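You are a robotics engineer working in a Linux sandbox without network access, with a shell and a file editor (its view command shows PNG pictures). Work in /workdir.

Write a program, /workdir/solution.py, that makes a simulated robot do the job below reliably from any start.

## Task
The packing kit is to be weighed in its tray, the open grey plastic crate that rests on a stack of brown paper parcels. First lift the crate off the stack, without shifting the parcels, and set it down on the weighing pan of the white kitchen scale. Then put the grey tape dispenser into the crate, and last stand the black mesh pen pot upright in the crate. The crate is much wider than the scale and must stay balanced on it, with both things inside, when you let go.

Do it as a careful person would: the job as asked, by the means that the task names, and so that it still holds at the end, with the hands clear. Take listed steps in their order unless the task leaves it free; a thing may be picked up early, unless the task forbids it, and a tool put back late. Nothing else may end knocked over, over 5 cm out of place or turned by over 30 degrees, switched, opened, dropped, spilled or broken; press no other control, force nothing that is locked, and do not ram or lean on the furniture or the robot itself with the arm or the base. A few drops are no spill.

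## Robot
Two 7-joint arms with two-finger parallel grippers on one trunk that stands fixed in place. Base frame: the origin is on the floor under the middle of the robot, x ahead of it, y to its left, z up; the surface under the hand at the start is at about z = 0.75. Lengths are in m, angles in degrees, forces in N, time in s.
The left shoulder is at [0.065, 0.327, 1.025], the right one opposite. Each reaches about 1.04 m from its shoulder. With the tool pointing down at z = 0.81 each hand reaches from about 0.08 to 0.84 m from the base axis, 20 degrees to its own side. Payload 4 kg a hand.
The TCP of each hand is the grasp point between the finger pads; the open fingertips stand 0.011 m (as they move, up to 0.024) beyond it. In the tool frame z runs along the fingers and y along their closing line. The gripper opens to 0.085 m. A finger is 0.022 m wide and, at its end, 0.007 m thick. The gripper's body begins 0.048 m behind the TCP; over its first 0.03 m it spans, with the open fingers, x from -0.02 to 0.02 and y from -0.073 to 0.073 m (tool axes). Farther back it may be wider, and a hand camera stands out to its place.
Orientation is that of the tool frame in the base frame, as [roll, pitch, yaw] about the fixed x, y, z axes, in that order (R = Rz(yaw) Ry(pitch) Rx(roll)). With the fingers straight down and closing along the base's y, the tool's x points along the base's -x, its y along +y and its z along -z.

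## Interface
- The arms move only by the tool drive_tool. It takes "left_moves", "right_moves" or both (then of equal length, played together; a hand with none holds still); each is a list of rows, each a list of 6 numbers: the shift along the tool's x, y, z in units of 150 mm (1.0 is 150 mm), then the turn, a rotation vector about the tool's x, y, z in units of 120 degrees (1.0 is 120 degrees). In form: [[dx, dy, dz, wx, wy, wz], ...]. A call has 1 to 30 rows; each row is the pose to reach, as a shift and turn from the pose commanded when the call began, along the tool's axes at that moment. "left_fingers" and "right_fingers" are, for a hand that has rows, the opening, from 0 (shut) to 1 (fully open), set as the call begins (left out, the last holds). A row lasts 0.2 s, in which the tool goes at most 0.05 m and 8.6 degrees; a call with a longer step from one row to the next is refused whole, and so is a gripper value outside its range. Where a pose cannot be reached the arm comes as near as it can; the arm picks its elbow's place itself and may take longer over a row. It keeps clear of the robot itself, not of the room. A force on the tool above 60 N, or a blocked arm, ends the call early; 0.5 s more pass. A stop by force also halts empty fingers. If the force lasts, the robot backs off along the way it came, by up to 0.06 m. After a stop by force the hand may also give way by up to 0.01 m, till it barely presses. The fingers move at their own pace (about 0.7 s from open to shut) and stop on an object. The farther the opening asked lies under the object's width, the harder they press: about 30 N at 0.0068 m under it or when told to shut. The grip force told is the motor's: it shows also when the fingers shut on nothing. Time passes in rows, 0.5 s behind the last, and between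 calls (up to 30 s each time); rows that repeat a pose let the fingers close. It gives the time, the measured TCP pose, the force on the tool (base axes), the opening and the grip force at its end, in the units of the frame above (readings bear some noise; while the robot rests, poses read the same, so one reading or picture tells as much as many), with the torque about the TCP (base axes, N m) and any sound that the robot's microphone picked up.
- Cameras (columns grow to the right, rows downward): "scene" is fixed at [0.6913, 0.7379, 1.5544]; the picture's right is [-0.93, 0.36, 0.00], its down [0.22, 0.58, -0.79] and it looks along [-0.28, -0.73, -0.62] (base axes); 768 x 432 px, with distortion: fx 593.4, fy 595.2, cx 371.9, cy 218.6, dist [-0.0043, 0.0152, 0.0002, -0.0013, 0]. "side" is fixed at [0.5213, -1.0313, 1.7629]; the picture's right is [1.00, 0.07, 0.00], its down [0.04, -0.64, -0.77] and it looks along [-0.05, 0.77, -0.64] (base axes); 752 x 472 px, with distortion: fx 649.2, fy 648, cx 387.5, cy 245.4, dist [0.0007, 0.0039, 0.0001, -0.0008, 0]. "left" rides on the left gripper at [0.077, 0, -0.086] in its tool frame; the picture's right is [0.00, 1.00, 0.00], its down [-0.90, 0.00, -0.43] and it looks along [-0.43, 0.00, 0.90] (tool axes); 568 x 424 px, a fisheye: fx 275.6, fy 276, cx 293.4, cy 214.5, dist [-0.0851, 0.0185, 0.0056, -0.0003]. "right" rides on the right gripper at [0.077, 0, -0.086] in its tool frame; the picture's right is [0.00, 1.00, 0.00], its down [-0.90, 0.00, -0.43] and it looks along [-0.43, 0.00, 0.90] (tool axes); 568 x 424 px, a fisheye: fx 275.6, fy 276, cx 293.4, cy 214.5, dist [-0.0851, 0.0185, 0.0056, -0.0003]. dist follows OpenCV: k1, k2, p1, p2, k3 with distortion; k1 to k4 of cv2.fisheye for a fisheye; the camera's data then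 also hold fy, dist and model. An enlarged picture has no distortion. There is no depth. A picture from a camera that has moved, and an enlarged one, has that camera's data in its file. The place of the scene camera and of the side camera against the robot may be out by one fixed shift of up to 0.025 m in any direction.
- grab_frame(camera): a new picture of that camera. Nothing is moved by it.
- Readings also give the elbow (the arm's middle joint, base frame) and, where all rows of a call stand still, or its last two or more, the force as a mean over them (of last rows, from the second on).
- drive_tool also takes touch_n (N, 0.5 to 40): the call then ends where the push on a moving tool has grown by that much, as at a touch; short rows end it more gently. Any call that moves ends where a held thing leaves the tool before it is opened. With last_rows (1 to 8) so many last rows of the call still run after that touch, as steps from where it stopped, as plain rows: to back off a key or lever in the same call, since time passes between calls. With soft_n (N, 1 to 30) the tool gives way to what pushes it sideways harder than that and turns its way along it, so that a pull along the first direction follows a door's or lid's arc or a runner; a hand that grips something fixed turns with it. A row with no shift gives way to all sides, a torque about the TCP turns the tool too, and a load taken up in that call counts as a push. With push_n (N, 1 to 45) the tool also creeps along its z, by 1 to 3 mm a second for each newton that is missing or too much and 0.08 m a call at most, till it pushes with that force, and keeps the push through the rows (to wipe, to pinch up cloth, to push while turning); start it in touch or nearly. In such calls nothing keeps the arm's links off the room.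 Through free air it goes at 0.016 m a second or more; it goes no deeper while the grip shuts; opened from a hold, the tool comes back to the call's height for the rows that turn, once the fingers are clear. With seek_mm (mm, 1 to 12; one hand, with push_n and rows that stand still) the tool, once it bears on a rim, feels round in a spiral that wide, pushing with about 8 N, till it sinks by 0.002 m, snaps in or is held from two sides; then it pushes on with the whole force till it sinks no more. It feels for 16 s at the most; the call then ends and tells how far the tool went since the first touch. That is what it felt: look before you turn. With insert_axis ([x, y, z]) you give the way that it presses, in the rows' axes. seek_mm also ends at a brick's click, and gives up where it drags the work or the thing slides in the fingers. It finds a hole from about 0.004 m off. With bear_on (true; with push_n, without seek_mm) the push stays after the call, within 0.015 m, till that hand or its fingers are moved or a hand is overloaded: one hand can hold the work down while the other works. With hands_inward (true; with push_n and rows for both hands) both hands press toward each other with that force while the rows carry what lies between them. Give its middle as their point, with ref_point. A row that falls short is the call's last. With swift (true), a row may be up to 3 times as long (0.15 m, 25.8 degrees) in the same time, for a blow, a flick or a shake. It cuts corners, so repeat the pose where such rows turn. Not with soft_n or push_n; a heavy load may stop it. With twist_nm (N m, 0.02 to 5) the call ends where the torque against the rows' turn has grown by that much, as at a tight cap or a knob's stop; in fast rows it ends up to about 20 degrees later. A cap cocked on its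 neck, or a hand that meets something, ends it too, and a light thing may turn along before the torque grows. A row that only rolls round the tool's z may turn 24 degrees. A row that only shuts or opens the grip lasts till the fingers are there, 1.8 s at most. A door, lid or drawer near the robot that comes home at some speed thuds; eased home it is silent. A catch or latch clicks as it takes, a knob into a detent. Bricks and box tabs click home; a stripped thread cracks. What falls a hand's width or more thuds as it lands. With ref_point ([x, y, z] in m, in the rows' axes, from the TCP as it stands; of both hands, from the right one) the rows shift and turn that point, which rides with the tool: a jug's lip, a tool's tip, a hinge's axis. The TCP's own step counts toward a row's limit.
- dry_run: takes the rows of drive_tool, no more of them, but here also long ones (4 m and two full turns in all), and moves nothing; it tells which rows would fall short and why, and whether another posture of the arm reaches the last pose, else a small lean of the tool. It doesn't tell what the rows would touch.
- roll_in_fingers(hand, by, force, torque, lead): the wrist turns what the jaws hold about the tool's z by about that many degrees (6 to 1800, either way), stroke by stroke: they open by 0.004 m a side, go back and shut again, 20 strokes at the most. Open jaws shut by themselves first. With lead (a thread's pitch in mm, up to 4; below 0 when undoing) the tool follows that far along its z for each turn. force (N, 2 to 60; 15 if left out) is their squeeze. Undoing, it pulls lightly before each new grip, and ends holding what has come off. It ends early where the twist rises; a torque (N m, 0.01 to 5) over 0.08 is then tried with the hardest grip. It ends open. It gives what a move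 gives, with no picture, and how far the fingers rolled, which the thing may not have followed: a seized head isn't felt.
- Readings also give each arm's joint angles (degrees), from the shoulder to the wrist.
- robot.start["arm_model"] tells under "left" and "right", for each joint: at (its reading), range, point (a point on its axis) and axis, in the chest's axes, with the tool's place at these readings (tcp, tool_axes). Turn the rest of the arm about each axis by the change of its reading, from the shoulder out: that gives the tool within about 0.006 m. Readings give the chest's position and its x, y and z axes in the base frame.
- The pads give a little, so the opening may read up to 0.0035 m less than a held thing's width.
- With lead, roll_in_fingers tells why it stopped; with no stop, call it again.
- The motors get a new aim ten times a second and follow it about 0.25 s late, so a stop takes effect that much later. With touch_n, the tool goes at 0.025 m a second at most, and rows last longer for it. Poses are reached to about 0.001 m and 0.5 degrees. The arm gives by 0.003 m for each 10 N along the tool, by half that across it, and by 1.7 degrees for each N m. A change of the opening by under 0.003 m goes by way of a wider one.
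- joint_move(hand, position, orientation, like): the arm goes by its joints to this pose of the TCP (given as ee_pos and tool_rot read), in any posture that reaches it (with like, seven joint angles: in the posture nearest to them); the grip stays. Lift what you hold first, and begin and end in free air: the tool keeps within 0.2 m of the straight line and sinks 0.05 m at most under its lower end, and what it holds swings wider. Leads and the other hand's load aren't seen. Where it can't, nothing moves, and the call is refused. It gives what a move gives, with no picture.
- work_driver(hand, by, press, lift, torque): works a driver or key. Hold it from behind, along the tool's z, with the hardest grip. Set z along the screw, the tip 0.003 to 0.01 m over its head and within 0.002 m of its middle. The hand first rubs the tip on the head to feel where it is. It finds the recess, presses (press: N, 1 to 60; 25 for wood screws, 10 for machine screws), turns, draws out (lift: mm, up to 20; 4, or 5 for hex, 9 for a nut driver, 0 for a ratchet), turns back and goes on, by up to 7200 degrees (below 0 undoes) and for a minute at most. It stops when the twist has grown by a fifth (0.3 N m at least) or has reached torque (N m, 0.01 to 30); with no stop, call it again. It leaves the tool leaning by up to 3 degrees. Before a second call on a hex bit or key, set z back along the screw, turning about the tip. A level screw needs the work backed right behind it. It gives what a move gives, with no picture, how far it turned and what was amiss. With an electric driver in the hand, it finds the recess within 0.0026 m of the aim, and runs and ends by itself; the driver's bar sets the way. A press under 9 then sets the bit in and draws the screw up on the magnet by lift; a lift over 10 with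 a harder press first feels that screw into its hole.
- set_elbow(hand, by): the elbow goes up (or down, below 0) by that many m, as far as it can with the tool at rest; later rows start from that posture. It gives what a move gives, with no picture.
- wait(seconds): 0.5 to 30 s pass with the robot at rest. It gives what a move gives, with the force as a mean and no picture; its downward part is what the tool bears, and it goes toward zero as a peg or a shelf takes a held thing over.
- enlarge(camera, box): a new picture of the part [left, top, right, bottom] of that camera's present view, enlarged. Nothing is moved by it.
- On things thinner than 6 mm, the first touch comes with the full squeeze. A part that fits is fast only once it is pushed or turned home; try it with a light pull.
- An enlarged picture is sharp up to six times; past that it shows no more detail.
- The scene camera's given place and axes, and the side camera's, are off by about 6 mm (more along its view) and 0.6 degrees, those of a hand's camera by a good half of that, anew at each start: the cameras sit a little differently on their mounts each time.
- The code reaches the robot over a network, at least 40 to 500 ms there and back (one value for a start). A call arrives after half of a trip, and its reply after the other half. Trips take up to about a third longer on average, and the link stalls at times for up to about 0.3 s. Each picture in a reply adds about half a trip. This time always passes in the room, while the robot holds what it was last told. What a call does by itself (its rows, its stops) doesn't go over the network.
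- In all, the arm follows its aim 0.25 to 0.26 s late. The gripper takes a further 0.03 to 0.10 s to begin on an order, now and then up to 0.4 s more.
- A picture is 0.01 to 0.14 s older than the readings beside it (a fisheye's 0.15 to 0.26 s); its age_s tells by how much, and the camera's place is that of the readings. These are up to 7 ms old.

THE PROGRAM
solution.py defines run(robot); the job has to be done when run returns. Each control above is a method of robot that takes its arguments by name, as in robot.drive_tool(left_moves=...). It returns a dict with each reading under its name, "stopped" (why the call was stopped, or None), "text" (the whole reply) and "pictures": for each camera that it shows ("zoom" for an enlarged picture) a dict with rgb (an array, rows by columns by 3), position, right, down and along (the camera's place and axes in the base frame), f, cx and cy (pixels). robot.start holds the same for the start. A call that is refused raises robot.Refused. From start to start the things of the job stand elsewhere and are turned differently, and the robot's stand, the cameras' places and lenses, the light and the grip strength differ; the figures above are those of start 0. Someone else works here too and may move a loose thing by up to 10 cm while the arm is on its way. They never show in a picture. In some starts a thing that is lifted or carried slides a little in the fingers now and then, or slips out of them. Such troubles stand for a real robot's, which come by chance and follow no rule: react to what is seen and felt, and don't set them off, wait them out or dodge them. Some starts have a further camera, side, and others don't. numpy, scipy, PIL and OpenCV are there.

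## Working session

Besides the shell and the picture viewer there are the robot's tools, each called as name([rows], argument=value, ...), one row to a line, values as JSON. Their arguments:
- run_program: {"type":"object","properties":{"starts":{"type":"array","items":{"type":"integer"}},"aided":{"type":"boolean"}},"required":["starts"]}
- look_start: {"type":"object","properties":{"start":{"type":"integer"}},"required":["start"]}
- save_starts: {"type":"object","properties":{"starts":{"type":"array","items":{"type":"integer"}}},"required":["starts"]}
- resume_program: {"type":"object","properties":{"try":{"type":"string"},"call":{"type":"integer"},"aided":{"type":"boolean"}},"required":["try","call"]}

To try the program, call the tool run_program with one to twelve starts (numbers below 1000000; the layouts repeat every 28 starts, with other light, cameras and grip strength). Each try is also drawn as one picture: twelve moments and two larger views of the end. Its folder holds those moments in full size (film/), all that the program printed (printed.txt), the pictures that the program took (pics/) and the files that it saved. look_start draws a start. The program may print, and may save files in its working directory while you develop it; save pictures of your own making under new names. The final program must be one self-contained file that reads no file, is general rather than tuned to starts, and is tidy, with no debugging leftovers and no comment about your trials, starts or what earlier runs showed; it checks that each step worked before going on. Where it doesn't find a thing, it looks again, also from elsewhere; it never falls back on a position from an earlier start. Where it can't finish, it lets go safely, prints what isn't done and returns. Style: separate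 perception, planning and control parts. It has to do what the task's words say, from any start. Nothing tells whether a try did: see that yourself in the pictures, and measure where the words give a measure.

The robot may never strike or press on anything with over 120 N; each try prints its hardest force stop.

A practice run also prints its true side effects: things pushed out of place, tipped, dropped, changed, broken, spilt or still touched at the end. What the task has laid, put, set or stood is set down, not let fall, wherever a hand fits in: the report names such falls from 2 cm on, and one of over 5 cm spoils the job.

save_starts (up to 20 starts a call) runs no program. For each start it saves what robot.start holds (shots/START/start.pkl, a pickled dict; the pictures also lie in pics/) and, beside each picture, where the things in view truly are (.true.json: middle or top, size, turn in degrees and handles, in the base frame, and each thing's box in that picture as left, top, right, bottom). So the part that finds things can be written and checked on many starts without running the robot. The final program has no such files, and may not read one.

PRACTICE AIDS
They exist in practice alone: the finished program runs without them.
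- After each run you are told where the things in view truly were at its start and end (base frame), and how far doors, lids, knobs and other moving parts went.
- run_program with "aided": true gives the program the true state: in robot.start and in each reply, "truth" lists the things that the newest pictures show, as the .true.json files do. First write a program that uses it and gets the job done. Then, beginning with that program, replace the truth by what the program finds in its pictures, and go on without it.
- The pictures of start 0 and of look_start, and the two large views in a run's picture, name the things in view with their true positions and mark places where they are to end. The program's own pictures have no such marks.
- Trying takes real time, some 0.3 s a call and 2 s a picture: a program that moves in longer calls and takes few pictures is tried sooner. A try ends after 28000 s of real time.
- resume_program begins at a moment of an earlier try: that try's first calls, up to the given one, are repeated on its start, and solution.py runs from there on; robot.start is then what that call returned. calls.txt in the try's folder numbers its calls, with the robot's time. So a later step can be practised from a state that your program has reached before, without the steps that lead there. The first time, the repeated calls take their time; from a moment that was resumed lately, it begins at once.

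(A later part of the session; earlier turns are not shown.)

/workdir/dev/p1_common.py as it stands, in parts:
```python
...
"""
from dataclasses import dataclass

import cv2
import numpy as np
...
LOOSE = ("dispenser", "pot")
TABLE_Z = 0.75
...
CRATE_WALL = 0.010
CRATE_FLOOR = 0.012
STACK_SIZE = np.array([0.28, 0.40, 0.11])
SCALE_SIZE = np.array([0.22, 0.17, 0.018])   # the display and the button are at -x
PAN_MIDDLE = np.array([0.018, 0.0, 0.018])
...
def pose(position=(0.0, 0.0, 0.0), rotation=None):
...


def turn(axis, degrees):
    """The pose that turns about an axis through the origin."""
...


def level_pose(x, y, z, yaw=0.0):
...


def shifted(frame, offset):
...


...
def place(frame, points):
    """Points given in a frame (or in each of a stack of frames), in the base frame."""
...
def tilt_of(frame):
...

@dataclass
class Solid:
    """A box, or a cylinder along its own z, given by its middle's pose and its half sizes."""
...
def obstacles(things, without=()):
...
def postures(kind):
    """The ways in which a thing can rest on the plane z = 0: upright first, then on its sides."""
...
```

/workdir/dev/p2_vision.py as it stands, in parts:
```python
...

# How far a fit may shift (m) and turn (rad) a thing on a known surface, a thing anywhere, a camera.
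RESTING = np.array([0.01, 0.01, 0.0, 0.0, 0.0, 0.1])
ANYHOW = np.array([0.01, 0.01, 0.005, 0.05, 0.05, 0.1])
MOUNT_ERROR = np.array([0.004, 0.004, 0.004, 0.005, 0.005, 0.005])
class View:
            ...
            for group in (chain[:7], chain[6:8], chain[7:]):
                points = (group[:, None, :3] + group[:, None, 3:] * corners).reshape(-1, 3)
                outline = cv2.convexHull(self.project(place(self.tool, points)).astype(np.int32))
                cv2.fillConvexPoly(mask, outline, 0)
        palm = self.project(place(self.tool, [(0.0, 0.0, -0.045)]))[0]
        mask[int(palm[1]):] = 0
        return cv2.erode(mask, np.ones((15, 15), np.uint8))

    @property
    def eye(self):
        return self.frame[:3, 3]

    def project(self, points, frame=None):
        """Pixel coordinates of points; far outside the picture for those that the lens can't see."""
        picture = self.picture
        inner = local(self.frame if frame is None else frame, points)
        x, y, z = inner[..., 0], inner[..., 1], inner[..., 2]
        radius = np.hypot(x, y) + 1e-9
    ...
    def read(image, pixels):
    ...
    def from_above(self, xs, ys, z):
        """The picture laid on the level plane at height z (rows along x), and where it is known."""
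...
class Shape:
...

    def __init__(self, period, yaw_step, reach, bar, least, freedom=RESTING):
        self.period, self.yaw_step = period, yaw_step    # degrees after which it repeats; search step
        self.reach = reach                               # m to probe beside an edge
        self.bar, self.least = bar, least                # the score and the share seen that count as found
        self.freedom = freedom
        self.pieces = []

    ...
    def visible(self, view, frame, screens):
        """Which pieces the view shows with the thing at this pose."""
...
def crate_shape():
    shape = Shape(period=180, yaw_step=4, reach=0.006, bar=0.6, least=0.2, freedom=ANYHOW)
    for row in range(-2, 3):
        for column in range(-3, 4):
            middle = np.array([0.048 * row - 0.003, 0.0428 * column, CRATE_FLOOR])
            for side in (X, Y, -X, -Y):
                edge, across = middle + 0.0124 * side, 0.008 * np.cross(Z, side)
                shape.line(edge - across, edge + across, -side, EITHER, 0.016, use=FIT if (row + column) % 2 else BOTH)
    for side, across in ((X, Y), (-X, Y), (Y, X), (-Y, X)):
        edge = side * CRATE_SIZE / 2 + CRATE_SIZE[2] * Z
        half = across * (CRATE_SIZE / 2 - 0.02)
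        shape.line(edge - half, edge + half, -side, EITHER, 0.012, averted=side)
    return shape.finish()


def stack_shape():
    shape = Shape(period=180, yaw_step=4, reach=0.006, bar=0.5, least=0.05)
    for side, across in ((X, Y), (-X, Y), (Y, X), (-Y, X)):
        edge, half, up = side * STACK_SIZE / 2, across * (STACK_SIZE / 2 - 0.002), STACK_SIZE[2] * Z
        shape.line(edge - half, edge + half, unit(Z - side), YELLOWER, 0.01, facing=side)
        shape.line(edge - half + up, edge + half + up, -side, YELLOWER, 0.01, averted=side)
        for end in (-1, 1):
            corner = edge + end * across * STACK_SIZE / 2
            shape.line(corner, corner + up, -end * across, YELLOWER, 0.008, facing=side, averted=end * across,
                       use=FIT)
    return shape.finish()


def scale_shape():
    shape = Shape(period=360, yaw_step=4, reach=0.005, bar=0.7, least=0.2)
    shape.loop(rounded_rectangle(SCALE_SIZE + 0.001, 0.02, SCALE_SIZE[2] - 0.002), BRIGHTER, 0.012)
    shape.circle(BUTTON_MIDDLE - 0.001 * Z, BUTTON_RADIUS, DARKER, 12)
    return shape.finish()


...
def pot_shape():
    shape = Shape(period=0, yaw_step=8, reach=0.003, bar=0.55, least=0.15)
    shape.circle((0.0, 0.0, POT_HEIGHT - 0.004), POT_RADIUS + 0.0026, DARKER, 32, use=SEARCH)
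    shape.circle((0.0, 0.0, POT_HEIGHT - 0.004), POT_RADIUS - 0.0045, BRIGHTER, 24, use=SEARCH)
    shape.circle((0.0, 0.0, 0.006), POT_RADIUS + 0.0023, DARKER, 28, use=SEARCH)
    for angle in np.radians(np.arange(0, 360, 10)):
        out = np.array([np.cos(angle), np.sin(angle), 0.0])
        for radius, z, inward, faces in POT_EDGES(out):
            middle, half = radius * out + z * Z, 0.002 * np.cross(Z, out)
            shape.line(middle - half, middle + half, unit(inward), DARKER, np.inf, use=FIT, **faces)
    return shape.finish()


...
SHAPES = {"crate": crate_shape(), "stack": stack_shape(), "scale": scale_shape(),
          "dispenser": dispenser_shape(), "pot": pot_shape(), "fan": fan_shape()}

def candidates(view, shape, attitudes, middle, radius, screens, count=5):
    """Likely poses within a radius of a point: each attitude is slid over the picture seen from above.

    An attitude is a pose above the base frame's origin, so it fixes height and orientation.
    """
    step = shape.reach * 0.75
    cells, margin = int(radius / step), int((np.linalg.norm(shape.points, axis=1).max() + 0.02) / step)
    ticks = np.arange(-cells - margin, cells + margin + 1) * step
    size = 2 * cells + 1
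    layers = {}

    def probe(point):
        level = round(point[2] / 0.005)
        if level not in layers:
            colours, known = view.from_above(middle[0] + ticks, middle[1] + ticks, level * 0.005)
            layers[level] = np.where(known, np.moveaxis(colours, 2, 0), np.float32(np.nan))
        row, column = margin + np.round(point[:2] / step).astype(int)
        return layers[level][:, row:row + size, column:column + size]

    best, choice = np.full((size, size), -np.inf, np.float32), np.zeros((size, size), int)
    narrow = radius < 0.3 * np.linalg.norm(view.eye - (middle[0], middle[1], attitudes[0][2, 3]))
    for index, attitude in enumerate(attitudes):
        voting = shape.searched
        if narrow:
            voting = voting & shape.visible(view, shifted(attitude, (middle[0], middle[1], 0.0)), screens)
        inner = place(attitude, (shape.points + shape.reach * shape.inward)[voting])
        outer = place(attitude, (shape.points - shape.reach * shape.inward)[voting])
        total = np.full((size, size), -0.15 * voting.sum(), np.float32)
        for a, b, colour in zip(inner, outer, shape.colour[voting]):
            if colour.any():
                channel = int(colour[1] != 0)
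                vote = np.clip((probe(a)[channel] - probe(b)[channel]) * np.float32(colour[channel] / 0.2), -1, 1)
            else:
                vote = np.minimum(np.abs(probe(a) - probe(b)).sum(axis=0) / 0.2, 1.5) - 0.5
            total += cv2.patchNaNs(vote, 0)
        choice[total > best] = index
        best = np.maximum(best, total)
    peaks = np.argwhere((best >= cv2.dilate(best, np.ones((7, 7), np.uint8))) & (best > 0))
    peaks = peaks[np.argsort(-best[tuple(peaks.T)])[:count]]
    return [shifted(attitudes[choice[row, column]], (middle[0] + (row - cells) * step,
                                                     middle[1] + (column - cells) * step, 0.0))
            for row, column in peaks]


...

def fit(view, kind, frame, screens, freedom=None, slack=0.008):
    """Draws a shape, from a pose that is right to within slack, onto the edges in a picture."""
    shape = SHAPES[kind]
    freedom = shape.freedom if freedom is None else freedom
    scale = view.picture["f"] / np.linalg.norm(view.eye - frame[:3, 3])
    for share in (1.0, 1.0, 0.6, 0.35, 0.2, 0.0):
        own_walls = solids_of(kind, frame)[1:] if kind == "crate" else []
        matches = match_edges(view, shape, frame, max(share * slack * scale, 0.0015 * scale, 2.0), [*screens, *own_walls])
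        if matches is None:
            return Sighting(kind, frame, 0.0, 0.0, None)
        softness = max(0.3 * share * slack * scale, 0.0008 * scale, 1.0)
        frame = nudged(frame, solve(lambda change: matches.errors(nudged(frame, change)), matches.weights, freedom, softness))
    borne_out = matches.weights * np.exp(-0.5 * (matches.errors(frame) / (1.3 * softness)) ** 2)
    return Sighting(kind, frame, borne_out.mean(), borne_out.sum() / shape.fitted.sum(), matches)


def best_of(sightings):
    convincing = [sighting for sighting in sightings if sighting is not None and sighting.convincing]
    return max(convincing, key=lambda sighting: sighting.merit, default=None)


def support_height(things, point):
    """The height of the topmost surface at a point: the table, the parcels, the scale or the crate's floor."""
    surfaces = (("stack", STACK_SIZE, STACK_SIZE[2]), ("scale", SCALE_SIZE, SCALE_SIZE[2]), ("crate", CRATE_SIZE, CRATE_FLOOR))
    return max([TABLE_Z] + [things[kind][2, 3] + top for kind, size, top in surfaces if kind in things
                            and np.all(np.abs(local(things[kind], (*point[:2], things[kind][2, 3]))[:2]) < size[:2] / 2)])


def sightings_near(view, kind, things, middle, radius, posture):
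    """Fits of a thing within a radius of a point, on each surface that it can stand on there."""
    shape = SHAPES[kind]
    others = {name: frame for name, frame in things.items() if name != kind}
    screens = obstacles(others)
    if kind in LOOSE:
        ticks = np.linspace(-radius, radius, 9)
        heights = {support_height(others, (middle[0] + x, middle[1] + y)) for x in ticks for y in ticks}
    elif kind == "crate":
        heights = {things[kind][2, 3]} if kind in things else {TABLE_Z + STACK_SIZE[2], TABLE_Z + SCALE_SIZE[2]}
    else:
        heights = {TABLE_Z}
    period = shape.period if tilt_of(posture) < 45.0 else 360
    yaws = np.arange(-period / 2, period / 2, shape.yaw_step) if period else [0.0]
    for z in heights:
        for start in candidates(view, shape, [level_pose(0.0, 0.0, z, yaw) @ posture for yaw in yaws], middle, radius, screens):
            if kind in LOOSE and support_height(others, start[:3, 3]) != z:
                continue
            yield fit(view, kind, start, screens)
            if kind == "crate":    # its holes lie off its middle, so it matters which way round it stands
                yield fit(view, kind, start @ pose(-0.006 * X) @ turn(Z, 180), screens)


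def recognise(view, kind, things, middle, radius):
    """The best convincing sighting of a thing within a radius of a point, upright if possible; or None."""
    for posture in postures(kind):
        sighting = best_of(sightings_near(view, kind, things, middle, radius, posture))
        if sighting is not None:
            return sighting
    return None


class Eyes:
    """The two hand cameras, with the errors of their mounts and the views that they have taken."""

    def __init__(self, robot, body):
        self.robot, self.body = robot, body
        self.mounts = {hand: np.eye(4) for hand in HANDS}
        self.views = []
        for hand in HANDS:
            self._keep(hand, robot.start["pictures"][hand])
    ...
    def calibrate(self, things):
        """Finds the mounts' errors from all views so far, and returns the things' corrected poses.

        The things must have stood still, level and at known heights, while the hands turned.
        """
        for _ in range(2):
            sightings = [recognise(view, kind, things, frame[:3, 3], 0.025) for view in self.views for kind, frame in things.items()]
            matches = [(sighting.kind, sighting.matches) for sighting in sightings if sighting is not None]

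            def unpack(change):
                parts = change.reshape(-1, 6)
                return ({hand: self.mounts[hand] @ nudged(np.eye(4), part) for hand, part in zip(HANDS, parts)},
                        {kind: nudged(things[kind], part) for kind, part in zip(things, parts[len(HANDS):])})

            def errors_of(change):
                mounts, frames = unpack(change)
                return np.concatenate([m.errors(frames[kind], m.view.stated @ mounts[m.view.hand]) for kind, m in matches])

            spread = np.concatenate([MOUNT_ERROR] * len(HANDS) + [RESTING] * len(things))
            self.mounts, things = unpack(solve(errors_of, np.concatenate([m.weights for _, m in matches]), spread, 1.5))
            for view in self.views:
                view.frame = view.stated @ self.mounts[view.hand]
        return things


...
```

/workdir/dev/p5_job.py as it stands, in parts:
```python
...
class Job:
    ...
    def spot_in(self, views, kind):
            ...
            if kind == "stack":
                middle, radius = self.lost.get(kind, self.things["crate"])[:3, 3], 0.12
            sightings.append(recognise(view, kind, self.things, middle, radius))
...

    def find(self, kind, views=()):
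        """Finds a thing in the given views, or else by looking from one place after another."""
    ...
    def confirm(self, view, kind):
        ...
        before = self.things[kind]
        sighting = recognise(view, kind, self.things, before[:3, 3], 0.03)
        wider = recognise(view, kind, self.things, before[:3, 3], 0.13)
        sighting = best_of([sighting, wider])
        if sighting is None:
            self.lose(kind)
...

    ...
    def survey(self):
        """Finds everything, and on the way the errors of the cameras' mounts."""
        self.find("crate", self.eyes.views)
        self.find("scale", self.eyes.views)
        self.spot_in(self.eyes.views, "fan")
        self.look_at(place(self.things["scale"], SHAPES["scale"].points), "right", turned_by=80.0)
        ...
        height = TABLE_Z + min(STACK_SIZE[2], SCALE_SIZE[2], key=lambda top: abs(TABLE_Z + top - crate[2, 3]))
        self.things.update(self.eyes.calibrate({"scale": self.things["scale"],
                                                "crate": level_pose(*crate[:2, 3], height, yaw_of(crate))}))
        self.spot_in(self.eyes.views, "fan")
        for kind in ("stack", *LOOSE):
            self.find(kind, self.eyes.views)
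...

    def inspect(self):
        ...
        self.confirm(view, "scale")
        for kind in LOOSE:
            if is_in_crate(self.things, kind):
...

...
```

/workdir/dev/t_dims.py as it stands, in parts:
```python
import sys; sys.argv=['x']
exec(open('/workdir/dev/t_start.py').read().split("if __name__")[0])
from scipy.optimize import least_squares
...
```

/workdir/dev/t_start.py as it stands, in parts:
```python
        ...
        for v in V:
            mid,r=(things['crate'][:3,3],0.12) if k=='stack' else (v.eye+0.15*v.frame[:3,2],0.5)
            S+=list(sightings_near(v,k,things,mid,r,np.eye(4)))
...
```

```bash
cd /workdir && python3 - <<'EOF'
p='dev/p2_vision.py'; s=open(p).read()
def rep(a,b,n=1):
    global s
    assert a in s,a; s=s.replace(a,b)
i=s.index('def candidates('); j=s.index('@dataclass\nclass Matches')
s=s[:i]+'''def candidates(view, shape, attitudes, middle, radius, screens, count=5):
    """Likely poses within a radius of a point: each attitude is slid over the picture seen from above.

    An attitude is a pose above the base frame's origin, so it fixes height and orientation.
    """
    step, rise = shape.reach * 0.75, 0.005
    cells, margin = int(radius / step), int((np.linalg.norm(shape.points, axis=1).max() + 0.02) / step)
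    ticks = np.arange(-cells - margin, cells + margin + 1) * step
    size = 2 * cells + 1

    @cache
    def layer(level):
        colours, known = view.from_above(middle[0] + ticks, middle[1] + ticks, level * rise)
        return np.where(known, np.moveaxis(colours, 2, 0), np.float32(np.nan))

    @cache
    def votes(outer_level, rows, columns, levels, colour):
        """For each cell, how well the step from it to one further in fits the colour, from -50 to 50."""
        steps = np.roll(layer(outer_level + levels), (-rows, -columns), axis=(1, 2)) - layer(outer_level)
        if any(colour):
            vote = np.clip((steps[0] * colour[0] + steps[1] * colour[1]) / 0.2, -1.0, 1.0)
        else:
            vote = np.minimum(np.abs(steps).sum(axis=0) / 0.2, 1.5) - 0.5
        return (50.0 * np.nan_to_num(vote)).astype(np.int8)

    best, choice = np.zeros((size, size), np.int16), np.zeros((size, size), int)
    narrow = radius < 0.3 * np.linalg.norm(view.eye - (middle[0], middle[1], attitudes[0][2, 3]))
    for index, attitude in enumerate(attitudes):
        voting = shape.searched
        if narrow:
            voting = voting & shape.visible(view, shifted(attitude, (middle[0], middle[1], 0.0)), screens)
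        outer, inner = (np.round(place(attitude, (shape.points + way * shape.reach * shape.inward)[voting])
                                 / (step, step, rise)).astype(int) for way in (-1, 1))
        total = np.full((size, size), -7 * voting.sum(), np.int16)
        for (row, column, level), inward, colour in zip(outer + (margin, margin, 0), inner - outer, shape.colour[voting]):
            total += votes(level, *inward, tuple(colour.tolist()))[row:row + size, column:column + size]
        choice[total > best] = index
        best = np.maximum(best, total)
    peaks = np.argwhere((best >= cv2.dilate(best, np.ones((7, 7), np.uint8))) & (best > 0))
    peaks = peaks[np.argsort(-best[tuple(peaks.T)])[:count]]
    return [shifted(attitudes[choice[row, column]], (middle[0] + (row - cells) * step,
                                                     middle[1] + (column - cells) * step, 0.0))
            for row, column in peaks]


'''+s[j:]
rep('''ANYHOW = np.array([0.01, 0.01, 0.005, 0.05, 0.05, 0.1])''','''LEVEL = np.array([0.01, 0.01, 0.005, 0.0, 0.0, 0.1])
ANYHOW = np.array([0.01, 0.01, 0.005, 0.05, 0.05, 0.1])''')
rep("# How far a fit may shift (m) and turn (rad) a thing on a known surface, a thing anywhere, a camera.","# How far a fit may shift (m) and turn (rad) a thing on a known surface, a level one, any, and a camera.")
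rep(", least, freedom=RESTING):",", least):")
rep("        self.freedom = freedom\n","")
rep("least=0.2, freedom=ANYHOW)","least=0.4)")
rep("bar=0.5, least=0.05)","bar=0.6, least=0.08)")
rep("bar=0.7, least=0.2)","bar=0.7, least=0.45)")
rep("bar=0.55, least=0.15)","bar=0.55, least=0.2)")
rep("def fit(view, kind, frame, screens, freedom=None, slack=0.008):","def fit(view, kind, frame, screens, freedom=RESTING, slack=0.008):")
rep("    freedom = shape.freedom if freedom is None else freedom\n","")
i=s.index('    @property\n    def convincing'); j=s.index('    @property\n    def merit')
s=s[:i]+s[j:]
i=s.index('def best_of'); j=s.index('def support_height')
s=s[:i]+'''def best_of(sightings, expected=False):
    """The best convincing sighting, or None. Less of a thing need show where it is expected."""
    convincing = [sighting for sighting in sightings if sighting is not None and sighting.score >= SHAPES[sighting.kind].bar
                  and sighting.seen >= SHAPES[sighting.kind].least * (0.4 if expected else 1.0)]
    return max(convincing, key=lambda sighting: sighting.merit, default=None)


'''+s[j:]
i=s.index('def sightings_near'); j=s.index('class Eyes')
s=s[:i]+'''def sightings_near(view, kind, things, middle, radius, posture):
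    """Fits of a thing within a radius of a point, on each surface that it can stand on there."""
    shape = SHAPES[kind]
    others = {name: frame for name, frame in things.items() if name != kind}
    screens = obstacles(others)
    heights = {TABLE_Z + STACK_SIZE[2], TABLE_Z + SCALE_SIZE[2]} if kind == "crate" else {TABLE_Z}
    if kind in LOOSE:
        ticks = np.linspace(-radius, radius, 9)
        heights = {support_height(others, (middle[0] + x, middle[1] + y)) for x in ticks for y in ticks}
    period = shape.period if tilt_of(posture) < 45.0 else 360
    yaws = np.arange(-period / 2, period / 2, shape.yaw_step) if period else [0.0]
    for z in heights:
        for start in candidates(view, shape, [level_pose(0.0, 0.0, z, yaw) @ posture for yaw in yaws], middle, radius, screens):
            if kind == "crate":    # its holes lie off its middle, so it matters which way round it stands
                yield fit(view, kind, start, screens, LEVEL)
                yield fit(view, kind, start @ pose(2 * HOLES_OFFSET * X) @ turn(Z, 180), screens, LEVEL)
            elif kind not in LOOSE or support_height(others, start[:3, 3]) == z:
                yield fit(view, kind, start, screens)


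def recognise(view, kind, things, middle, radius):
    """The best convincing sighting of a thing within a radius of a point, upright if possible; or None."""
    for posture in postures(kind):
        sighting = best_of(sightings_near(view, kind, things, middle, radius, posture))
        if sighting is not None:
            return sighting
    return None


def track(view, kind, things):
    """The sighting of a thing at about its known pose, or None."""
    frame, screens = things[kind], obstacles(things, without=(kind,))
    attitudes = [turn(Z, yaw) @ shifted(frame, -frame[:3, 3] * (1, 1, 0)) for yaw in (0, -4, 4)]
    starts = [frame, *candidates(view, SHAPES[kind], attitudes, frame[:3, 3], 0.02, screens, count=2)]
    return best_of([fit(view, kind, start, screens, ANYHOW if kind == "crate" else RESTING) for start in starts], expected=True)


'''+s[j:]
rep("recognise(view, kind, things, frame[:3, 3], 0.025) for view in self.views for kind, frame in things.items()]","track(view, kind, things) for view in self.views for kind in things]")
rep("0.048 * row - 0.003,","0.048 * row + HOLES_OFFSET,")
open(p,'w').write(s)
p='dev/p1_common.py'; s=open(p).read()
rep("CRATE_FLOOR = 0.012\n","CRATE_FLOOR = 0.012\nHOLES_OFFSET = -0.003                        # of the grid of holes in its floor, along x\n")
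rep("from dataclasses import dataclass\n","from dataclasses import dataclass\nfrom functools import cache\n")
open(p,'w').write(s)
p='dev/p5_job.py'; s=open(p).read()
rep('''middle, radius = self.lost.get(kind, self.things["crate"])[:3, 3], 0.12''','''middle, radius = self.things["crate"][:3, 3], 0.05''')
rep('''        sighting = recognise(view, kind, self.things, before[:3, 3], 0.03)
        wider = recognise(view, kind, self.things, before[:3, 3], 0.13)
        sighting = best_of([sighting, wider])
''','''        sighting = track(view, kind, self.things)
        if kind != self.held:
            nearby = recognise(view, kind, self.things, before[:3, 3], 0.13)
            if nearby is not None and (sighting is None or nearby.merit > 1.1 * sighting.merit):
                sighting = nearby
''')
rep('''        self.find("crate", self.eyes.views)
        self.find("scale", self.eyes.views)
''','''        for kind in ("crate", "scale", "stack"):
            self.find(kind, self.eyes.views)
''')
rep('''{"scale": self.things["scale"],
''','''{"scale": self.things["scale"], "stack": self.things["stack"],
''')
rep('''for kind in ("stack", *LOOSE):''','''for kind in LOOSE:''')
open(p,'w').write(s)
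p='dev/t_start.py'; s=open(p).read()
rep("0.12) if k","0.05) if k")
open(p,'w').write(s)
EOF
export OMP_NUM_THREADS=1; (python3 dev/t_start.py $(seq 0 2 39) > /tmp/a.txt 2>&1 &  python3 dev/t_start.py $(seq 1 2 39) > /tmp/b.txt 2>&1; wait); cat /tmp/a.txt /tmp/b.txt | sed 's/0\././g; s/-0\b/0/g'
```

```text
0 cra 0,-3,0 .94/.88 (.80) 3s|sca -5,-1,0 .83/.83 (.00) 1s|fan -3,-2,1 .85/.85 (.00) 0s|sta -8,-3,1 .91/.14 (.57) 0s|dis -4,0,-2 .78/.47 (.00) 3s|pot -9,-1,0 .88/.35 (.00) 2s
2 cra 0,-4,0 .92/.88 (.75)|sca -3,-1,0 .94/.94 (.00)|fan 5,-5,0 .77/.77 (.00)|sta -2,-5,1 .78/.12 (.47)|dis 3,-3,-2 .74/.44 (.47)|pot NONE .99 (.00)
4 cra 0,-1,0 .89/.69 (.70)|sca -3,1,0 .86/.86 (.00)|fan -4,-2,0 .85/.85 (.36)|sta -6,-2,1 .82/.13 (.55)|dis -3,4,0 .78/.47 (.51)|pot NONE .94 (.00)
6 cra -6,2,0 .94/.90 (.74)|sca -7,3,0 .96/.96 (.00)|fan 5,-3,-1 .78/.78 (.35)|sta 1,-3,1 .85/.13 (.00)|dis 3,1,0 .78/.47 (.50)|pot -1,-5,0 .72/.22 (.00)
8 cra -2,-1,0 .93/.84 (.77)|sca 4,4,0 .99/.99 (.46)|fan 12,5,-1 .65/.65 (.31)|sta 0,4,0 .93/.13 (.00)|dis 7,3,2 .78/.47 (.58)|pot NONE .00 (.00)
10 cra -3,-1,0 .92/.89 (.73)|sca -1,-3,0 .97/.97 (.00)|fan -5,-9,-1 .86/.86 (.34)|sta -2,-12,0 .66/.11 (.50)|dis -4,-5,-1 .77/.46 (.52)|pot 2,-2,0 .85/.39 (.00)
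12 cra -4,-8,0 .93/.87 (.80)|sca -4,4,0 .98/.98 (.46)|fan NONE .00 (.33)|sta -7,5,1 .88/.17 (.91)|dis -5,4,-1 .75/.45 (.59)|pot -5,-10,0 .91/.34 (.00)
14 cra 0,-1,0 .94/.85 (.77)|sca -6,-7,0 .98/.98 (.55)|fan -2,-6,-1 .73/.73 (.32)|sta -11,-7,1 .94/.15 (.82)|dis -3,-12,1 .80/.56 (.55)|pot NONE .00 (.00)
16 cra -3,-1,0 .92/.86 (.82)|sca -4,1,0 .98/.98 (.49)|fan 2,0,0 .78/.78 (.34)|sta -7,0,1 .93/.15 (.80)|dis -4,0,1 .75/.45 (.54)|pot -4,1,0 .82/.41 (.00)
18 cra -2,0,0 .93/.88 (.75)|sca -2,-1,0 .97/.97 (.00)|fan 6,-1,-1 .78/.78 (.33)|sta 2,-3,1 .75/.12 (.62)|dis 4,0,1 .78/.47 (.49)|pot 0,-5,0 .74/.22 (.00)
20 cra 2,-1,0 .94/.88 (.74)|sca 0,0,0 .97/.97 (.50)|fan 1,-5,-1 .72/.72 (.37)|sta -7,-8,1 .73/.12 (.66)|dis 0,-4,1 .79/.47 (.50)|pot -5,-5,0 .82/.41 (.00)
22 cra -2,-4,0 .92/.82 (.76)|sca 2,-1,0 .91/.91 (.57)|fan 11,-3,-1 .59/.59 (.36)|sta -1,-1,0 .92/.13 (.88)|dis 2,-6,0 .76/.45 (.50)|pot NONE .66 (.00)
24 cra -1,1,0 .93/.87 (.75)|sca 4,-3,0 .99/.99 (.00)|fan 10,-3,-1 .68/.68 (.00)|sta 3,-3,0 .89/.14 (.63)|dis 3,-5,-1 .81/.48 (.52)|pot NONE .00 (.00)
26 cra 2,0,0 .94/.87 (.73)|sca 2,3,0 .94/.94 (.53)|fan 9,2,-1 .67/.67 (.34)|sta 0,4,0 .94/.15 (.78)|dis -8,11,0 .65/.39 (.54)|pot 3,2,0 .94/.39 (.00)
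28 cra -2,3,0 .93/.87 (.83)|sca -4,2,0 .98/.98 (.00)|fan 2,2,0 .66/.66 (.00)|sta -8,2,1 .94/.13 (.70)|dis -4,1,-1 .80/.48 (.46)|pot -3,3,0 .94/.37 (.00)
30 cra 4,0,0 .93/.89 (.73)|sca -1,2,0 .98/.98 (.50)|fan 6,0,-2 .69/.69 (.33)|sta -2,3,0 .95/.15 (.45)|dis -2,1,-2 .82/.49 (.50)|pot NONE .98 (.00)
32 cra 1,2,0 .93/.83 (.79)|sca 0,2,0 .97/.70 (.54)|fan NONE .49 (.39)|sta -3,-1,1 .91/.15 (.82)|dis 3,-7,-1 .78/.47 (.54)|pot NONE .00 (.00)
34 cra -1,2,0 .96/.90 (.79)|sca 0,1,0 .97/.97 (.47)|fan 4,5,0 .70/.70 (.00)|sta -4,3,1 .91/.14 (.00)|dis 1,4,0 .78/.47 (.45)|pot -3,4,0 .78/.23 (.00)
36 cra 3,-1,0 .87/.67 (.72)|sca 3,1,0 .96/.95 (.53)|fan 8,-1,-1 .69/.69 (.34)|sta 2,0,1 .88/.12 (.00)|dis 3,4,2 .69/.41 (.55)|pot NONE .00 (.41)
38 cra -2,4,0 .92/.88 (.83)|sca -2,4,0 .96/.96 (.00)|fan -1,3,1 .86/.86 (.00)|sta -4,0,1 .91/.13 (.55)|dis -4,15,178 .57/.36 (.53)|pot -6,6,0 .88/.38 (.00)
1 cra 1,-3,0 .92/.81 (.75) 3s|sca -5,-5,0 .88/.88 (.46) 1s|fan -4,-5,0 .78/.78 (.33) 0s|sta -10,-6,1 .86/.14 (.00) 0s|dis -4,-6,2 .77/.46 (.55) 4s|pot -9,-6,0 .82/.22 (.00) 3s
3 cra -4,2,0 .93/.85 (.79)|sca -2,0,0 .97/.97 (.00)|fan 3,0,0 .67/.67 (.34)|sta -7,-1,1 .90/.14 (.00)|dis -1,-3,0 .75/.45 (.53)|pot -1,-1,0 .95/.46 (.00)
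5 cra -4,-3,180 .90/.70 (.82)|sca -5,-1,0 .97/.97 (.52)|fan -1,-3,-1 .75/.75 (.32)|sta -7,-1,0 .91/.14 (.95)|dis -7,-2,1 .80/.57 (.54)|pot NONE .92 (.00)
7 cra 0,-1,0 .91/.70 (.83)|sca -3,-1,0 .98/.98 (.00)|fan 3,-2,0 .70/.70 (.00)|sta -6,-1,0 .92/.09 (.91)|dis -3,-4,1 .73/.44 (.55)|pot NONE .95 (.00)
9 cra -4,-3,0 .92/.72 (.81)|sca 0,-1,0 .98/.98 (.00)|fan NONE .00 (.44)|sta -7,3,0 .89/.14 (.91)|dis 0,-2,1 .82/.49 (.55)|pot -5,-5,0 .84/.35 (.00)
11 cra -1,-3,0 .91/.86 (.76)|sca -4,-5,0 .96/.96 (.00)|fan NONE .00 (.00)|sta -8,-2,0 .75/.18 (.60)|dis -5,0,-2 .75/.45 (.56)|pot -6,-3,0 .87/.31 (.00)
13 cra -2,1,0 .92/.73 (.81)|sca -5,-2,0 .96/.96 (.00)|fan -2,-1,0 .77/.77 (.00)|sta -10,-3,1 .89/.09 (.00)|dis -2,-1,2 .79/.47 (.58)|pot NONE .00 (.00)
15 cra -3,-2,0 .92/.87 (.77)|sca -3,-4,0 .97/.97 (.55)|fan -1,0,-1 .79/.79 (.37)|sta -9,-1,1 .92/.14 (.44)|dis -4,-3,-1 .77/.46 (.51)|pot NONE .87 (.00)
17 cra -6,-1,0 .89/.80 (.82)|sca -1,-5,0 .95/.95 (.00)|fan NONE .00 (.00)|sta -6,-4,0 .93/.09 (.85)|dis 1,-11,2 .65/.39 (.53)|pot NONE .00 (.00)
19 cra 2,-2,0 .89/.65 (.78)|sca 0,-1,0 .97/.86 (.52)|fan NONE .00 (.31)|sta -4,-7,0 .92/.18 (.88)|dis NONE .00 (.00)|pot NONE .00 (.00)
21 cra 2,-5,0 .96/.53 (.84)|sca 2,-4,0 .98/.98 (.00)|fan NONE .00 (.36)|sta 0,-5,0 .94/.20 (.93)|dis NONE .00 (.00)|pot NONE .00 (.40)
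23 cra 1,-1,0 .92/.83 (.82)|sca 4,-3,0 .93/.93 (.00)|fan NONE .00 (.37)|sta NONE .47 (.51)|dis -5,-8,0 .87/.52 (.55)|pot 5,-1,0 .93/.31 (.00)
25 cra -3,0,0 .93/.88 (.77)|sca -2,-4,0 .92/.92 (.00)|fan 6,3,0 .62/.62 (.00)|sta -3,5,0 .90/.14 (.55)|dis NONE .46 (.54)|pot NONE .93 (.00)
27 cra 3,-3,0 .93/.75 (.83)|sca 3,-1,0 .98/.98 (.00)|fan 10,-1,0 .57/.57 (.00)|sta -2,-2,1 .91/.13 (.83)|dis 4,-7,-1 .72/.43 (.55)|pot 2,-3,0 .94/.29 (.00)
29 cra -1,-2,0 .92/.88 (.80)|sca -2,-6,0 .98/.98 (.00)|fan NONE .00 (.33)|sta -5,-6,0 .61/.10 (.48)|dis -2,-10,2 .77/.46 (.56)|pot -1,-6,0 .89/.45 (.00)
31 cra 1,-2,0 .94/.87 (.72)|sca 1,4,0 .97/.97 (.00)|fan 6,6,0 .72/.72 (.38)|sta -4,4,1 .90/.14 (.50)|dis 4,2,-1 .75/.45 (.53)|pot -8,-5,0 .89/.39 (.00)
33 cra 1,-6,0 .91/.73 (.75)|sca 2,0,0 .97/.97 (.48)|fan NONE .00 (.00)|sta 1,0,0 .97/.18 (.47)|dis NONE .52 (.00)|pot NONE .97 (.00)
35 cra 3,2,0 .91/.67 (.77)|sca -3,-2,0 .98/.98 (.51)|fan NONE .00 (.00)|sta -8,-3,0 .88/.21 (.82)|dis NONE .00 (.00)|pot -4,0,0 .96/.32 (.00)
37 cra 3,-2,0 .91/.86 (.80)|sca -3,-2,0 .96/.96 (.49)|fan NONE .00 (.00)|sta 53,-62,-89 .80/.15 (.80)|dis -2,-1,1 .84/.50 (.52)|pot -3,-1,0 .88/.22 (.45)
39 cra -10,4,-180 .90/.70 (.81)|sca -4,4,0 .98/.87 (.53)|fan -7,-2,0 .84/.84 (.35)|sta -12,-4,1 .86/.14 (.52)|dis -4,0,-1 .81/.48 (.55)|pot -5,4,0 .89/.21 (.00)
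```

```bash
cd /workdir; ls; ls dev runs; wc -l dev/p*.py; cat dev/build.sh; cat dev/hook.py; cat dev/lib.py
```

```text
dev
pics
runs
shots
solution.py
start0
dev:
build.sh
cam.py
exp1.py
hook.py
lib.py
p1_common.py
p2_vision.py
p3_planning.py
p4_control.py
p5_job.py
rec.py
s1.png
s2.png
sheet.py
summ.py
t_a.py
t_b.py
t_c.py
t_d.py
t_dims.py
t_e.py
t_mask.py
t_rec.py
t_start.py
xlib.py

runs:
003_start12
004_start12
005_start12
006_start13
006_start14
006_start19
006_start21
006_start5
006_start8
007_start0
007_start1
007_start11
007_start16
  214 dev/p1_common.py
  488 dev/p2_vision.py
  316 dev/p3_planning.py
   92 dev/p4_control.py
  401 dev/p5_job.py
 1511 total
#!/bin/bash
# usage: build.sh final|dev|<exp file>
cd /workdir/dev
case $1 in
 final) cat p1_common.py p2_vision.py p3_planning.py p4_control.py p5_job.py > ../solution.py;;
 dev) cat p1_common.py p2_vision.py p3_planning.py p4_control.py p5_job.py hook.py > ../solution.py;;
 *) cat p1_common.py p4_control.py $1 hook.py > ../solution.py;;
esac
python3 -c "import ast;ast.parse(open('/workdir/solution.py').read())" && wc -l ../solution.py


# ---- development only ----
import pickle as _pickle, time as _time
class _Recorder:
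    def __init__(s, robot):
        s._r = robot; s.Refused = robot.Refused; s.start = robot.start; s._f = open('record.pkl', 'wb'); s._put('start', {}, robot.start)
    def _put(s, name, args, rep):
        if isinstance(rep, dict) and rep.get('pictures'):
            rep = dict(rep); rep['pictures'] = {k: dict(v, rgb=cv2.imencode('.png', v['rgb'])[1]) for k, v in rep['pictures'].items() if k in HANDS or k == 'zoom'}
        _pickle.dump((name, args, rep), s._f); s._f.flush()
    def __getattr__(s, name):
        def call(**a):
            try: rep = getattr(s._r, name)(**a)
            except s.Refused as e:
                s._put(name, a, 'REFUSED ' + str(e)); raise
            s._put(name, a, rep); return rep
        return call
_run = run
def run(robot):
    _run(_Recorder(robot))
import sys,pickle,json,glob,time
exec(''.join(open(f'/workdir/dev/{n}.py').read() for n in ('p1_common','p2_vision','p3_planning','p4_control','p5_job','rec')))
def truth(i):
    T={}
    for j in (i%28,i%28+28):
      for f in glob.glob(f'/workdir/shots/{j}/pics/*.true.json'):
        for t in json.load(open(f))['things']: T.setdefault(t['name'],t)
    pan=T['kitchen scale pan']['top']; c=T['delivery crate']['centre']
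    return {'crate':level_pose(c[0],c[1],0.86),'stack':level_pose(c[0],c[1],0.75),'scale':level_pose(pan[0]-0.018,pan[1],0.75),
      'dispenser':level_pose(*T['tape dispenser']['centre'][:2],0.75,T['tape dispenser']['yaw']),'pot':level_pose(*T['pen pot']['centre'][:2],0.75),'fan':level_pose(pan[0]+0.367,pan[1]+0.01,0.75)}
def tool_of(s,h): return pose(s[h+'_ee_pos'],Rotation.from_euler('xyz',s[h+'_tool_rot'],degrees=True).as_matrix())
def start_view(s,c): return View(c,s['pictures'][c],tool_of(s,c),s[c+'_width'])
def draw(view,sights,k=1,mask=False):
    im=cv2.resize(view.picture['rgb'][...,::-1].copy(),None,fx=k,fy=k,interpolation=cv2.INTER_CUBIC)
    if mask:
        m=cv2.resize(view.usable,None,fx=k,fy=k,interpolation=cv2.INTER_NEAREST); im[m==0,2]=np.minimum(255,im[m==0,2].astype(int)+70)
    for s in sights:
        m=s and s.matches
        if m is None or m.view is not view: continue
        e=m.errors(s.frame); px=view.project(place(s.frame,m.points)); tol=1.3*max(1,0.0008*276/distance(view.frame,s.frame))
        for p,w,er in zip(px,m.weights,e):
            cv2.circle(im,tuple(np.round((p+0.5)*k-0.5).astype(int)),1,(0,255,0) if w>0.5 and abs(er)<tol else (255,0,255),-1)
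    return im
def views_of(d):
    V=[]; last=None
    for n,(name,a,rep) in enumerate(records(d)):
        if not isinstance(rep,dict): continue
        if 'left_ee_pos' in rep: last=rep
        if name in('start','grab_frame'):
            for h,p in rep['pictures'].items():
                v=View(h,p,tool_of(last,h),last[h+'_width']); v.call=n; v.truth={t['name']:t for t in rep.get('truth') or []}; V.append(v)
    return V
def tile(ims,cols):
    ims=list(ims)+[np.zeros_like(ims[0])]*(-len(ims)%cols)
    return np.vstack([np.hstack(ims[i:i+cols]) for i in range(0,len(ims),cols)])
def err(f,t): d=(f-t)[:3,3]*1000; return f"{d[0]:.0f},{d[1]:.0f},{wrap(yaw_of(f)-yaw_of(t)):.0f}"
```

```bash
cd /workdir; cat dev/p1_common.py
```

```text
"""Weigh the packing kit: crate onto the scale, then dispenser and pen pot into the crate.

Parts: dimensions and geometry, perception, planning, control, and the job itself.
A pose is a 4 x 4 matrix in the base frame. A thing's own frame has its origin in the
middle of its underside, z up.
"""
from dataclasses import dataclass
from functools import cache

import cv2
import numpy as np
from scipy.spatial.transform import Rotation

# ======================================================================================
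# Dimensions (m) and geometry
# ======================================================================================

HANDS = ("left", "right")
LOOSE = ("dispenser", "pot")
TABLE_Z = 0.75
FULL_OPENING = 0.085
CAMERA_PLACE = np.array([0.077, 0.0, -0.086])   # in the tool frame

CRATE_SIZE = np.array([0.30, 0.36, 0.12])    # the handles are in the walls at +y and -y
CRATE_WALL = 0.010
CRATE_FLOOR = 0.012
HOLES_OFFSET = -0.003                        # of the grid of holes in its floor, along x
STACK_SIZE = np.array([0.28, 0.40, 0.11])
SCALE_SIZE = np.array([0.22, 0.17, 0.018])   # the display and the button are at -x
PAN_MIDDLE = np.array([0.018, 0.0, 0.018])
PAN_SIZE = np.array([0.14, 0.146])
BUTTON_MIDDLE = np.array([-0.086, -0.055, 0.021])
BUTTON_RADIUS = 0.009
DISPENSER_SIZE = np.array([0.15, 0.058, 0.072])   # the roll is at +x
POT_RADIUS = 0.04
POT_HEIGHT = 0.098
FAN_FOOT_RADIUS = 0.105

X, Y, Z = np.eye(3)


class Setback(Exception):
    """Something went otherwise than planned, so the job has to look again."""


def pose(position=(0.0, 0.0, 0.0), rotation=None):
    result = np.eye(4)
    result[:3, 3] = position
    if rotation is not None:
        result[:3, :3] = rotation
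    return result


def turn(axis, degrees):
    """The pose that turns about an axis through the origin."""
    return pose(rotation=Rotation.from_rotvec(np.radians(degrees) * np.asarray(axis)).as_matrix())


def level_pose(x, y, z, yaw=0.0):
    return pose((x, y, z)) @ turn(Z, yaw)


def shifted(frame, offset):
    return pose(offset) @ frame


def nudged(frame, change):
    """The frame shifted and turned about its own origin by a 6-vector in base axes (m, rad)."""
    return pose(frame[:3, 3] + change[:3], Rotation.from_rotvec(change[3:]).as_matrix() @ frame[:3, :3])


def place(frame, points):
    """Points given in a frame (or in each of a stack of frames), in the base frame."""
    turned = np.asarray(points, float) @ np.swapaxes(frame[..., :3, :3], -1, -2)
    return turned + (frame[:3, 3] if frame.ndim == 2 else frame[..., None, :3, 3])


def local(frame, points):
    return (np.asarray(points, float) - frame[:3, 3]) @ frame[:3, :3]


def yaw_of(frame):
    return np.degrees(np.arctan2(frame[1, 0], frame[0, 0]))


def tilt_of(frame):
    return np.degrees(np.arccos(np.clip(frame[2, 2], -1.0, 1.0)))


def distance(a, b):
    return float(np.linalg.norm(a[:3, 3] - b[:3, 3]))


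def angle_between(a, b):
    return float(np.degrees(Rotation.from_matrix(a[:3, :3].T @ b[:3, :3]).magnitude()))


def wrap(degrees):
    return (degrees + 180.0) % 360.0 - 180.0


def unit(vectors):
    vectors = np.asarray(vectors, float)
    return vectors / (np.linalg.norm(vectors, axis=-1, keepdims=True) + 1e-12)


@dataclass
class Solid:
    """A box, or a cylinder along its own z, given by its middle's pose and its half sizes."""
    frame: np.ndarray
    half: np.ndarray
    round: bool = False

    def gap(self, points):
        """The signed distance of points from the surface."""
        inner = np.abs(local(self.frame, points))
        if self.round:
            beyond = np.stack([np.hypot(inner[..., 0], inner[..., 1]) - self.half[0],
                               inner[..., 2] - self.half[2]], axis=-1)
        else:
            beyond = inner - self.half
        return np.linalg.norm(np.maximum(beyond, 0.0), axis=-1) + np.minimum(beyond.max(axis=-1), 0.0)

    def hides(self, points, eye):
        """Whether the bounding box lies between the eye and each point."""
        start = local(self.frame, eye)
        ray = local(self.frame, points) - start
        ray = np.where(np.abs(ray) < 1e-9, 1e-9, ray)
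        first, second = (-self.half - start) / ray, (self.half - start) / ray
        enter, leave = np.minimum(first, second).max(axis=-1), np.maximum(first, second).min(axis=-1)
        return (enter < leave) & (leave > 0.0) & (enter < 1.0 - 0.004 / np.linalg.norm(ray, axis=-1))


def block(frame, size, offset=(0.0, 0.0, 0.0), round=False):
    """A solid whose underside's middle lies at an offset in the frame."""
    half = np.asarray(size, float) / 2
    return Solid(frame @ pose(np.asarray(offset) + half[2] * Z), half, round)


def solids_of(kind, frame):
    """The room that a thing takes up."""
    if kind == "crate":
        depth, length, height = CRATE_SIZE
        return ([block(frame, (depth, length, CRATE_FLOOR))]
                + [block(frame, (CRATE_WALL, length, height), side * (depth - CRATE_WALL) / 2 * X) for side in (-1, 1)]
                + [block(frame, (depth, CRATE_WALL, height), side * (length - CRATE_WALL) / 2 * Y) for side in (-1, 1)])
    if kind == "pot":
        return [block(frame, (2 * POT_RADIUS, 2 * POT_RADIUS, POT_HEIGHT), round=True)]
    if kind == "fan":
        head = frame @ pose((0.0, 0.0, 0.265)) @ turn(Y, 90)
        return [block(frame, (2 * FAN_FOOT_RADIUS, 2 * FAN_FOOT_RADIUS, 0.02), round=True),
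                block(frame, (0.16, 0.07, 0.06)),
                block(frame, (0.07, 0.07, 0.25), round=True),
                block(head, (0.27, 0.27, 0.10), -0.08 * Z, round=True),
                block(head, (0.12, 0.12, 0.12), round=True)]
    return [block(frame, {"stack": STACK_SIZE, "scale": SCALE_SIZE, "dispenser": DISPENSER_SIZE}[kind])]


def obstacles(things, without=()):
    return [solid for kind, frame in things.items() if kind not in without for solid in solids_of(kind, frame)]


def outline_of(kind):
    """Points round a thing in its own frame, as balls (x, y, z, radius) of no size."""
    if kind == "pot":
        angles = np.radians(np.arange(0, 360, 22.5))
        ring, heights = POT_RADIUS * np.stack([np.cos(angles), np.sin(angles)], axis=1), (0.0, POT_HEIGHT)
    else:
        size, count = (CRATE_SIZE, 40) if kind == "crate" else (DISPENSER_SIZE, 6)
        corners = np.array([(1, 1), (-1, 1), (-1, -1), (1, -1)]) * size[:2] / 2
        ring = np.linspace(corners, np.roll(corners, -1, axis=0), count, endpoint=False).reshape(-1, 2)
        heights = (0.0, size[2])
    return np.array([(x, y, z, 0.0) for x, y in ring for z in heights])


OUTLINES = {kind: outline_of(kind) for kind in ("crate", *LOOSE)}


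def postures(kind):
    """The ways in which a thing can rest on the plane z = 0: upright first, then on its sides."""
    if kind == "pot":
        return [np.eye(4), pose((-POT_HEIGHT / 2, 0.0, POT_RADIUS)) @ turn(Y, 90)]
    if kind == "dispenser":
        return [np.eye(4)] + [pose((0.0, 0.0, DISPENSER_SIZE[1] / 2)) @ turn(X, roll) @ pose(-DISPENSER_SIZE * Z / 2)
                              for roll in (90, -90)]
    return [np.eye(4)]


def displacement(kind, before, after):
    """How far the farthest part of a thing has gone; the pot's turning about its own axis doesn't count."""
    points = [(0.0, 0.0, 0.0), POT_HEIGHT * Z] if kind == "pot" else [(0.07, 0.0, 0.0), (-0.07, 0.0, 0.05)]
    return float(np.linalg.norm(place(before, points) - place(after, points), axis=1).max())


def hand_solid(tool):
    """The room that a whole hand takes up."""
    return block(tool, (0.2, 0.2, 0.4), (0.01, 0.0, -0.375), round=True)


def hand_balls(opening):
    """Balls (x, y, z, radius) in the tool frame that cover a hand, its camera and its wrist."""
    tip = 0.024 - 0.013 * (opening / FULL_OPENING) ** 2
    balls = [(0.080, 0.0, -0.095, 0.026), (0.050, 0.0, -0.125, 0.025), (0.060, 0.0, -0.185, 0.035),
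             (-0.045, 0.0, -0.140, 0.025), (0.0, 0.0, -0.080, 0.030)]
    balls += [(0.0, 0.0, z, 0.047) for z in (-0.12, -0.17, -0.22, -0.27, -0.32)]
    for side in (-1, 1):
        pad = side * (opening / 2 + 0.004)
        balls += [(x, pad, tip - back, 0.004) for x in (-0.007, 0.007) for back in (0.004, 0.019, 0.034)]
        balls += [(0.0, pad + side * 0.008, tip - 0.040, 0.012),
                  (0.0, side * (0.020 + 0.38 * opening), tip - 0.062, 0.019),
                  (0.0, side * (0.042 + 0.12 * opening), -0.075, 0.021)]
    return np.array(balls)
```

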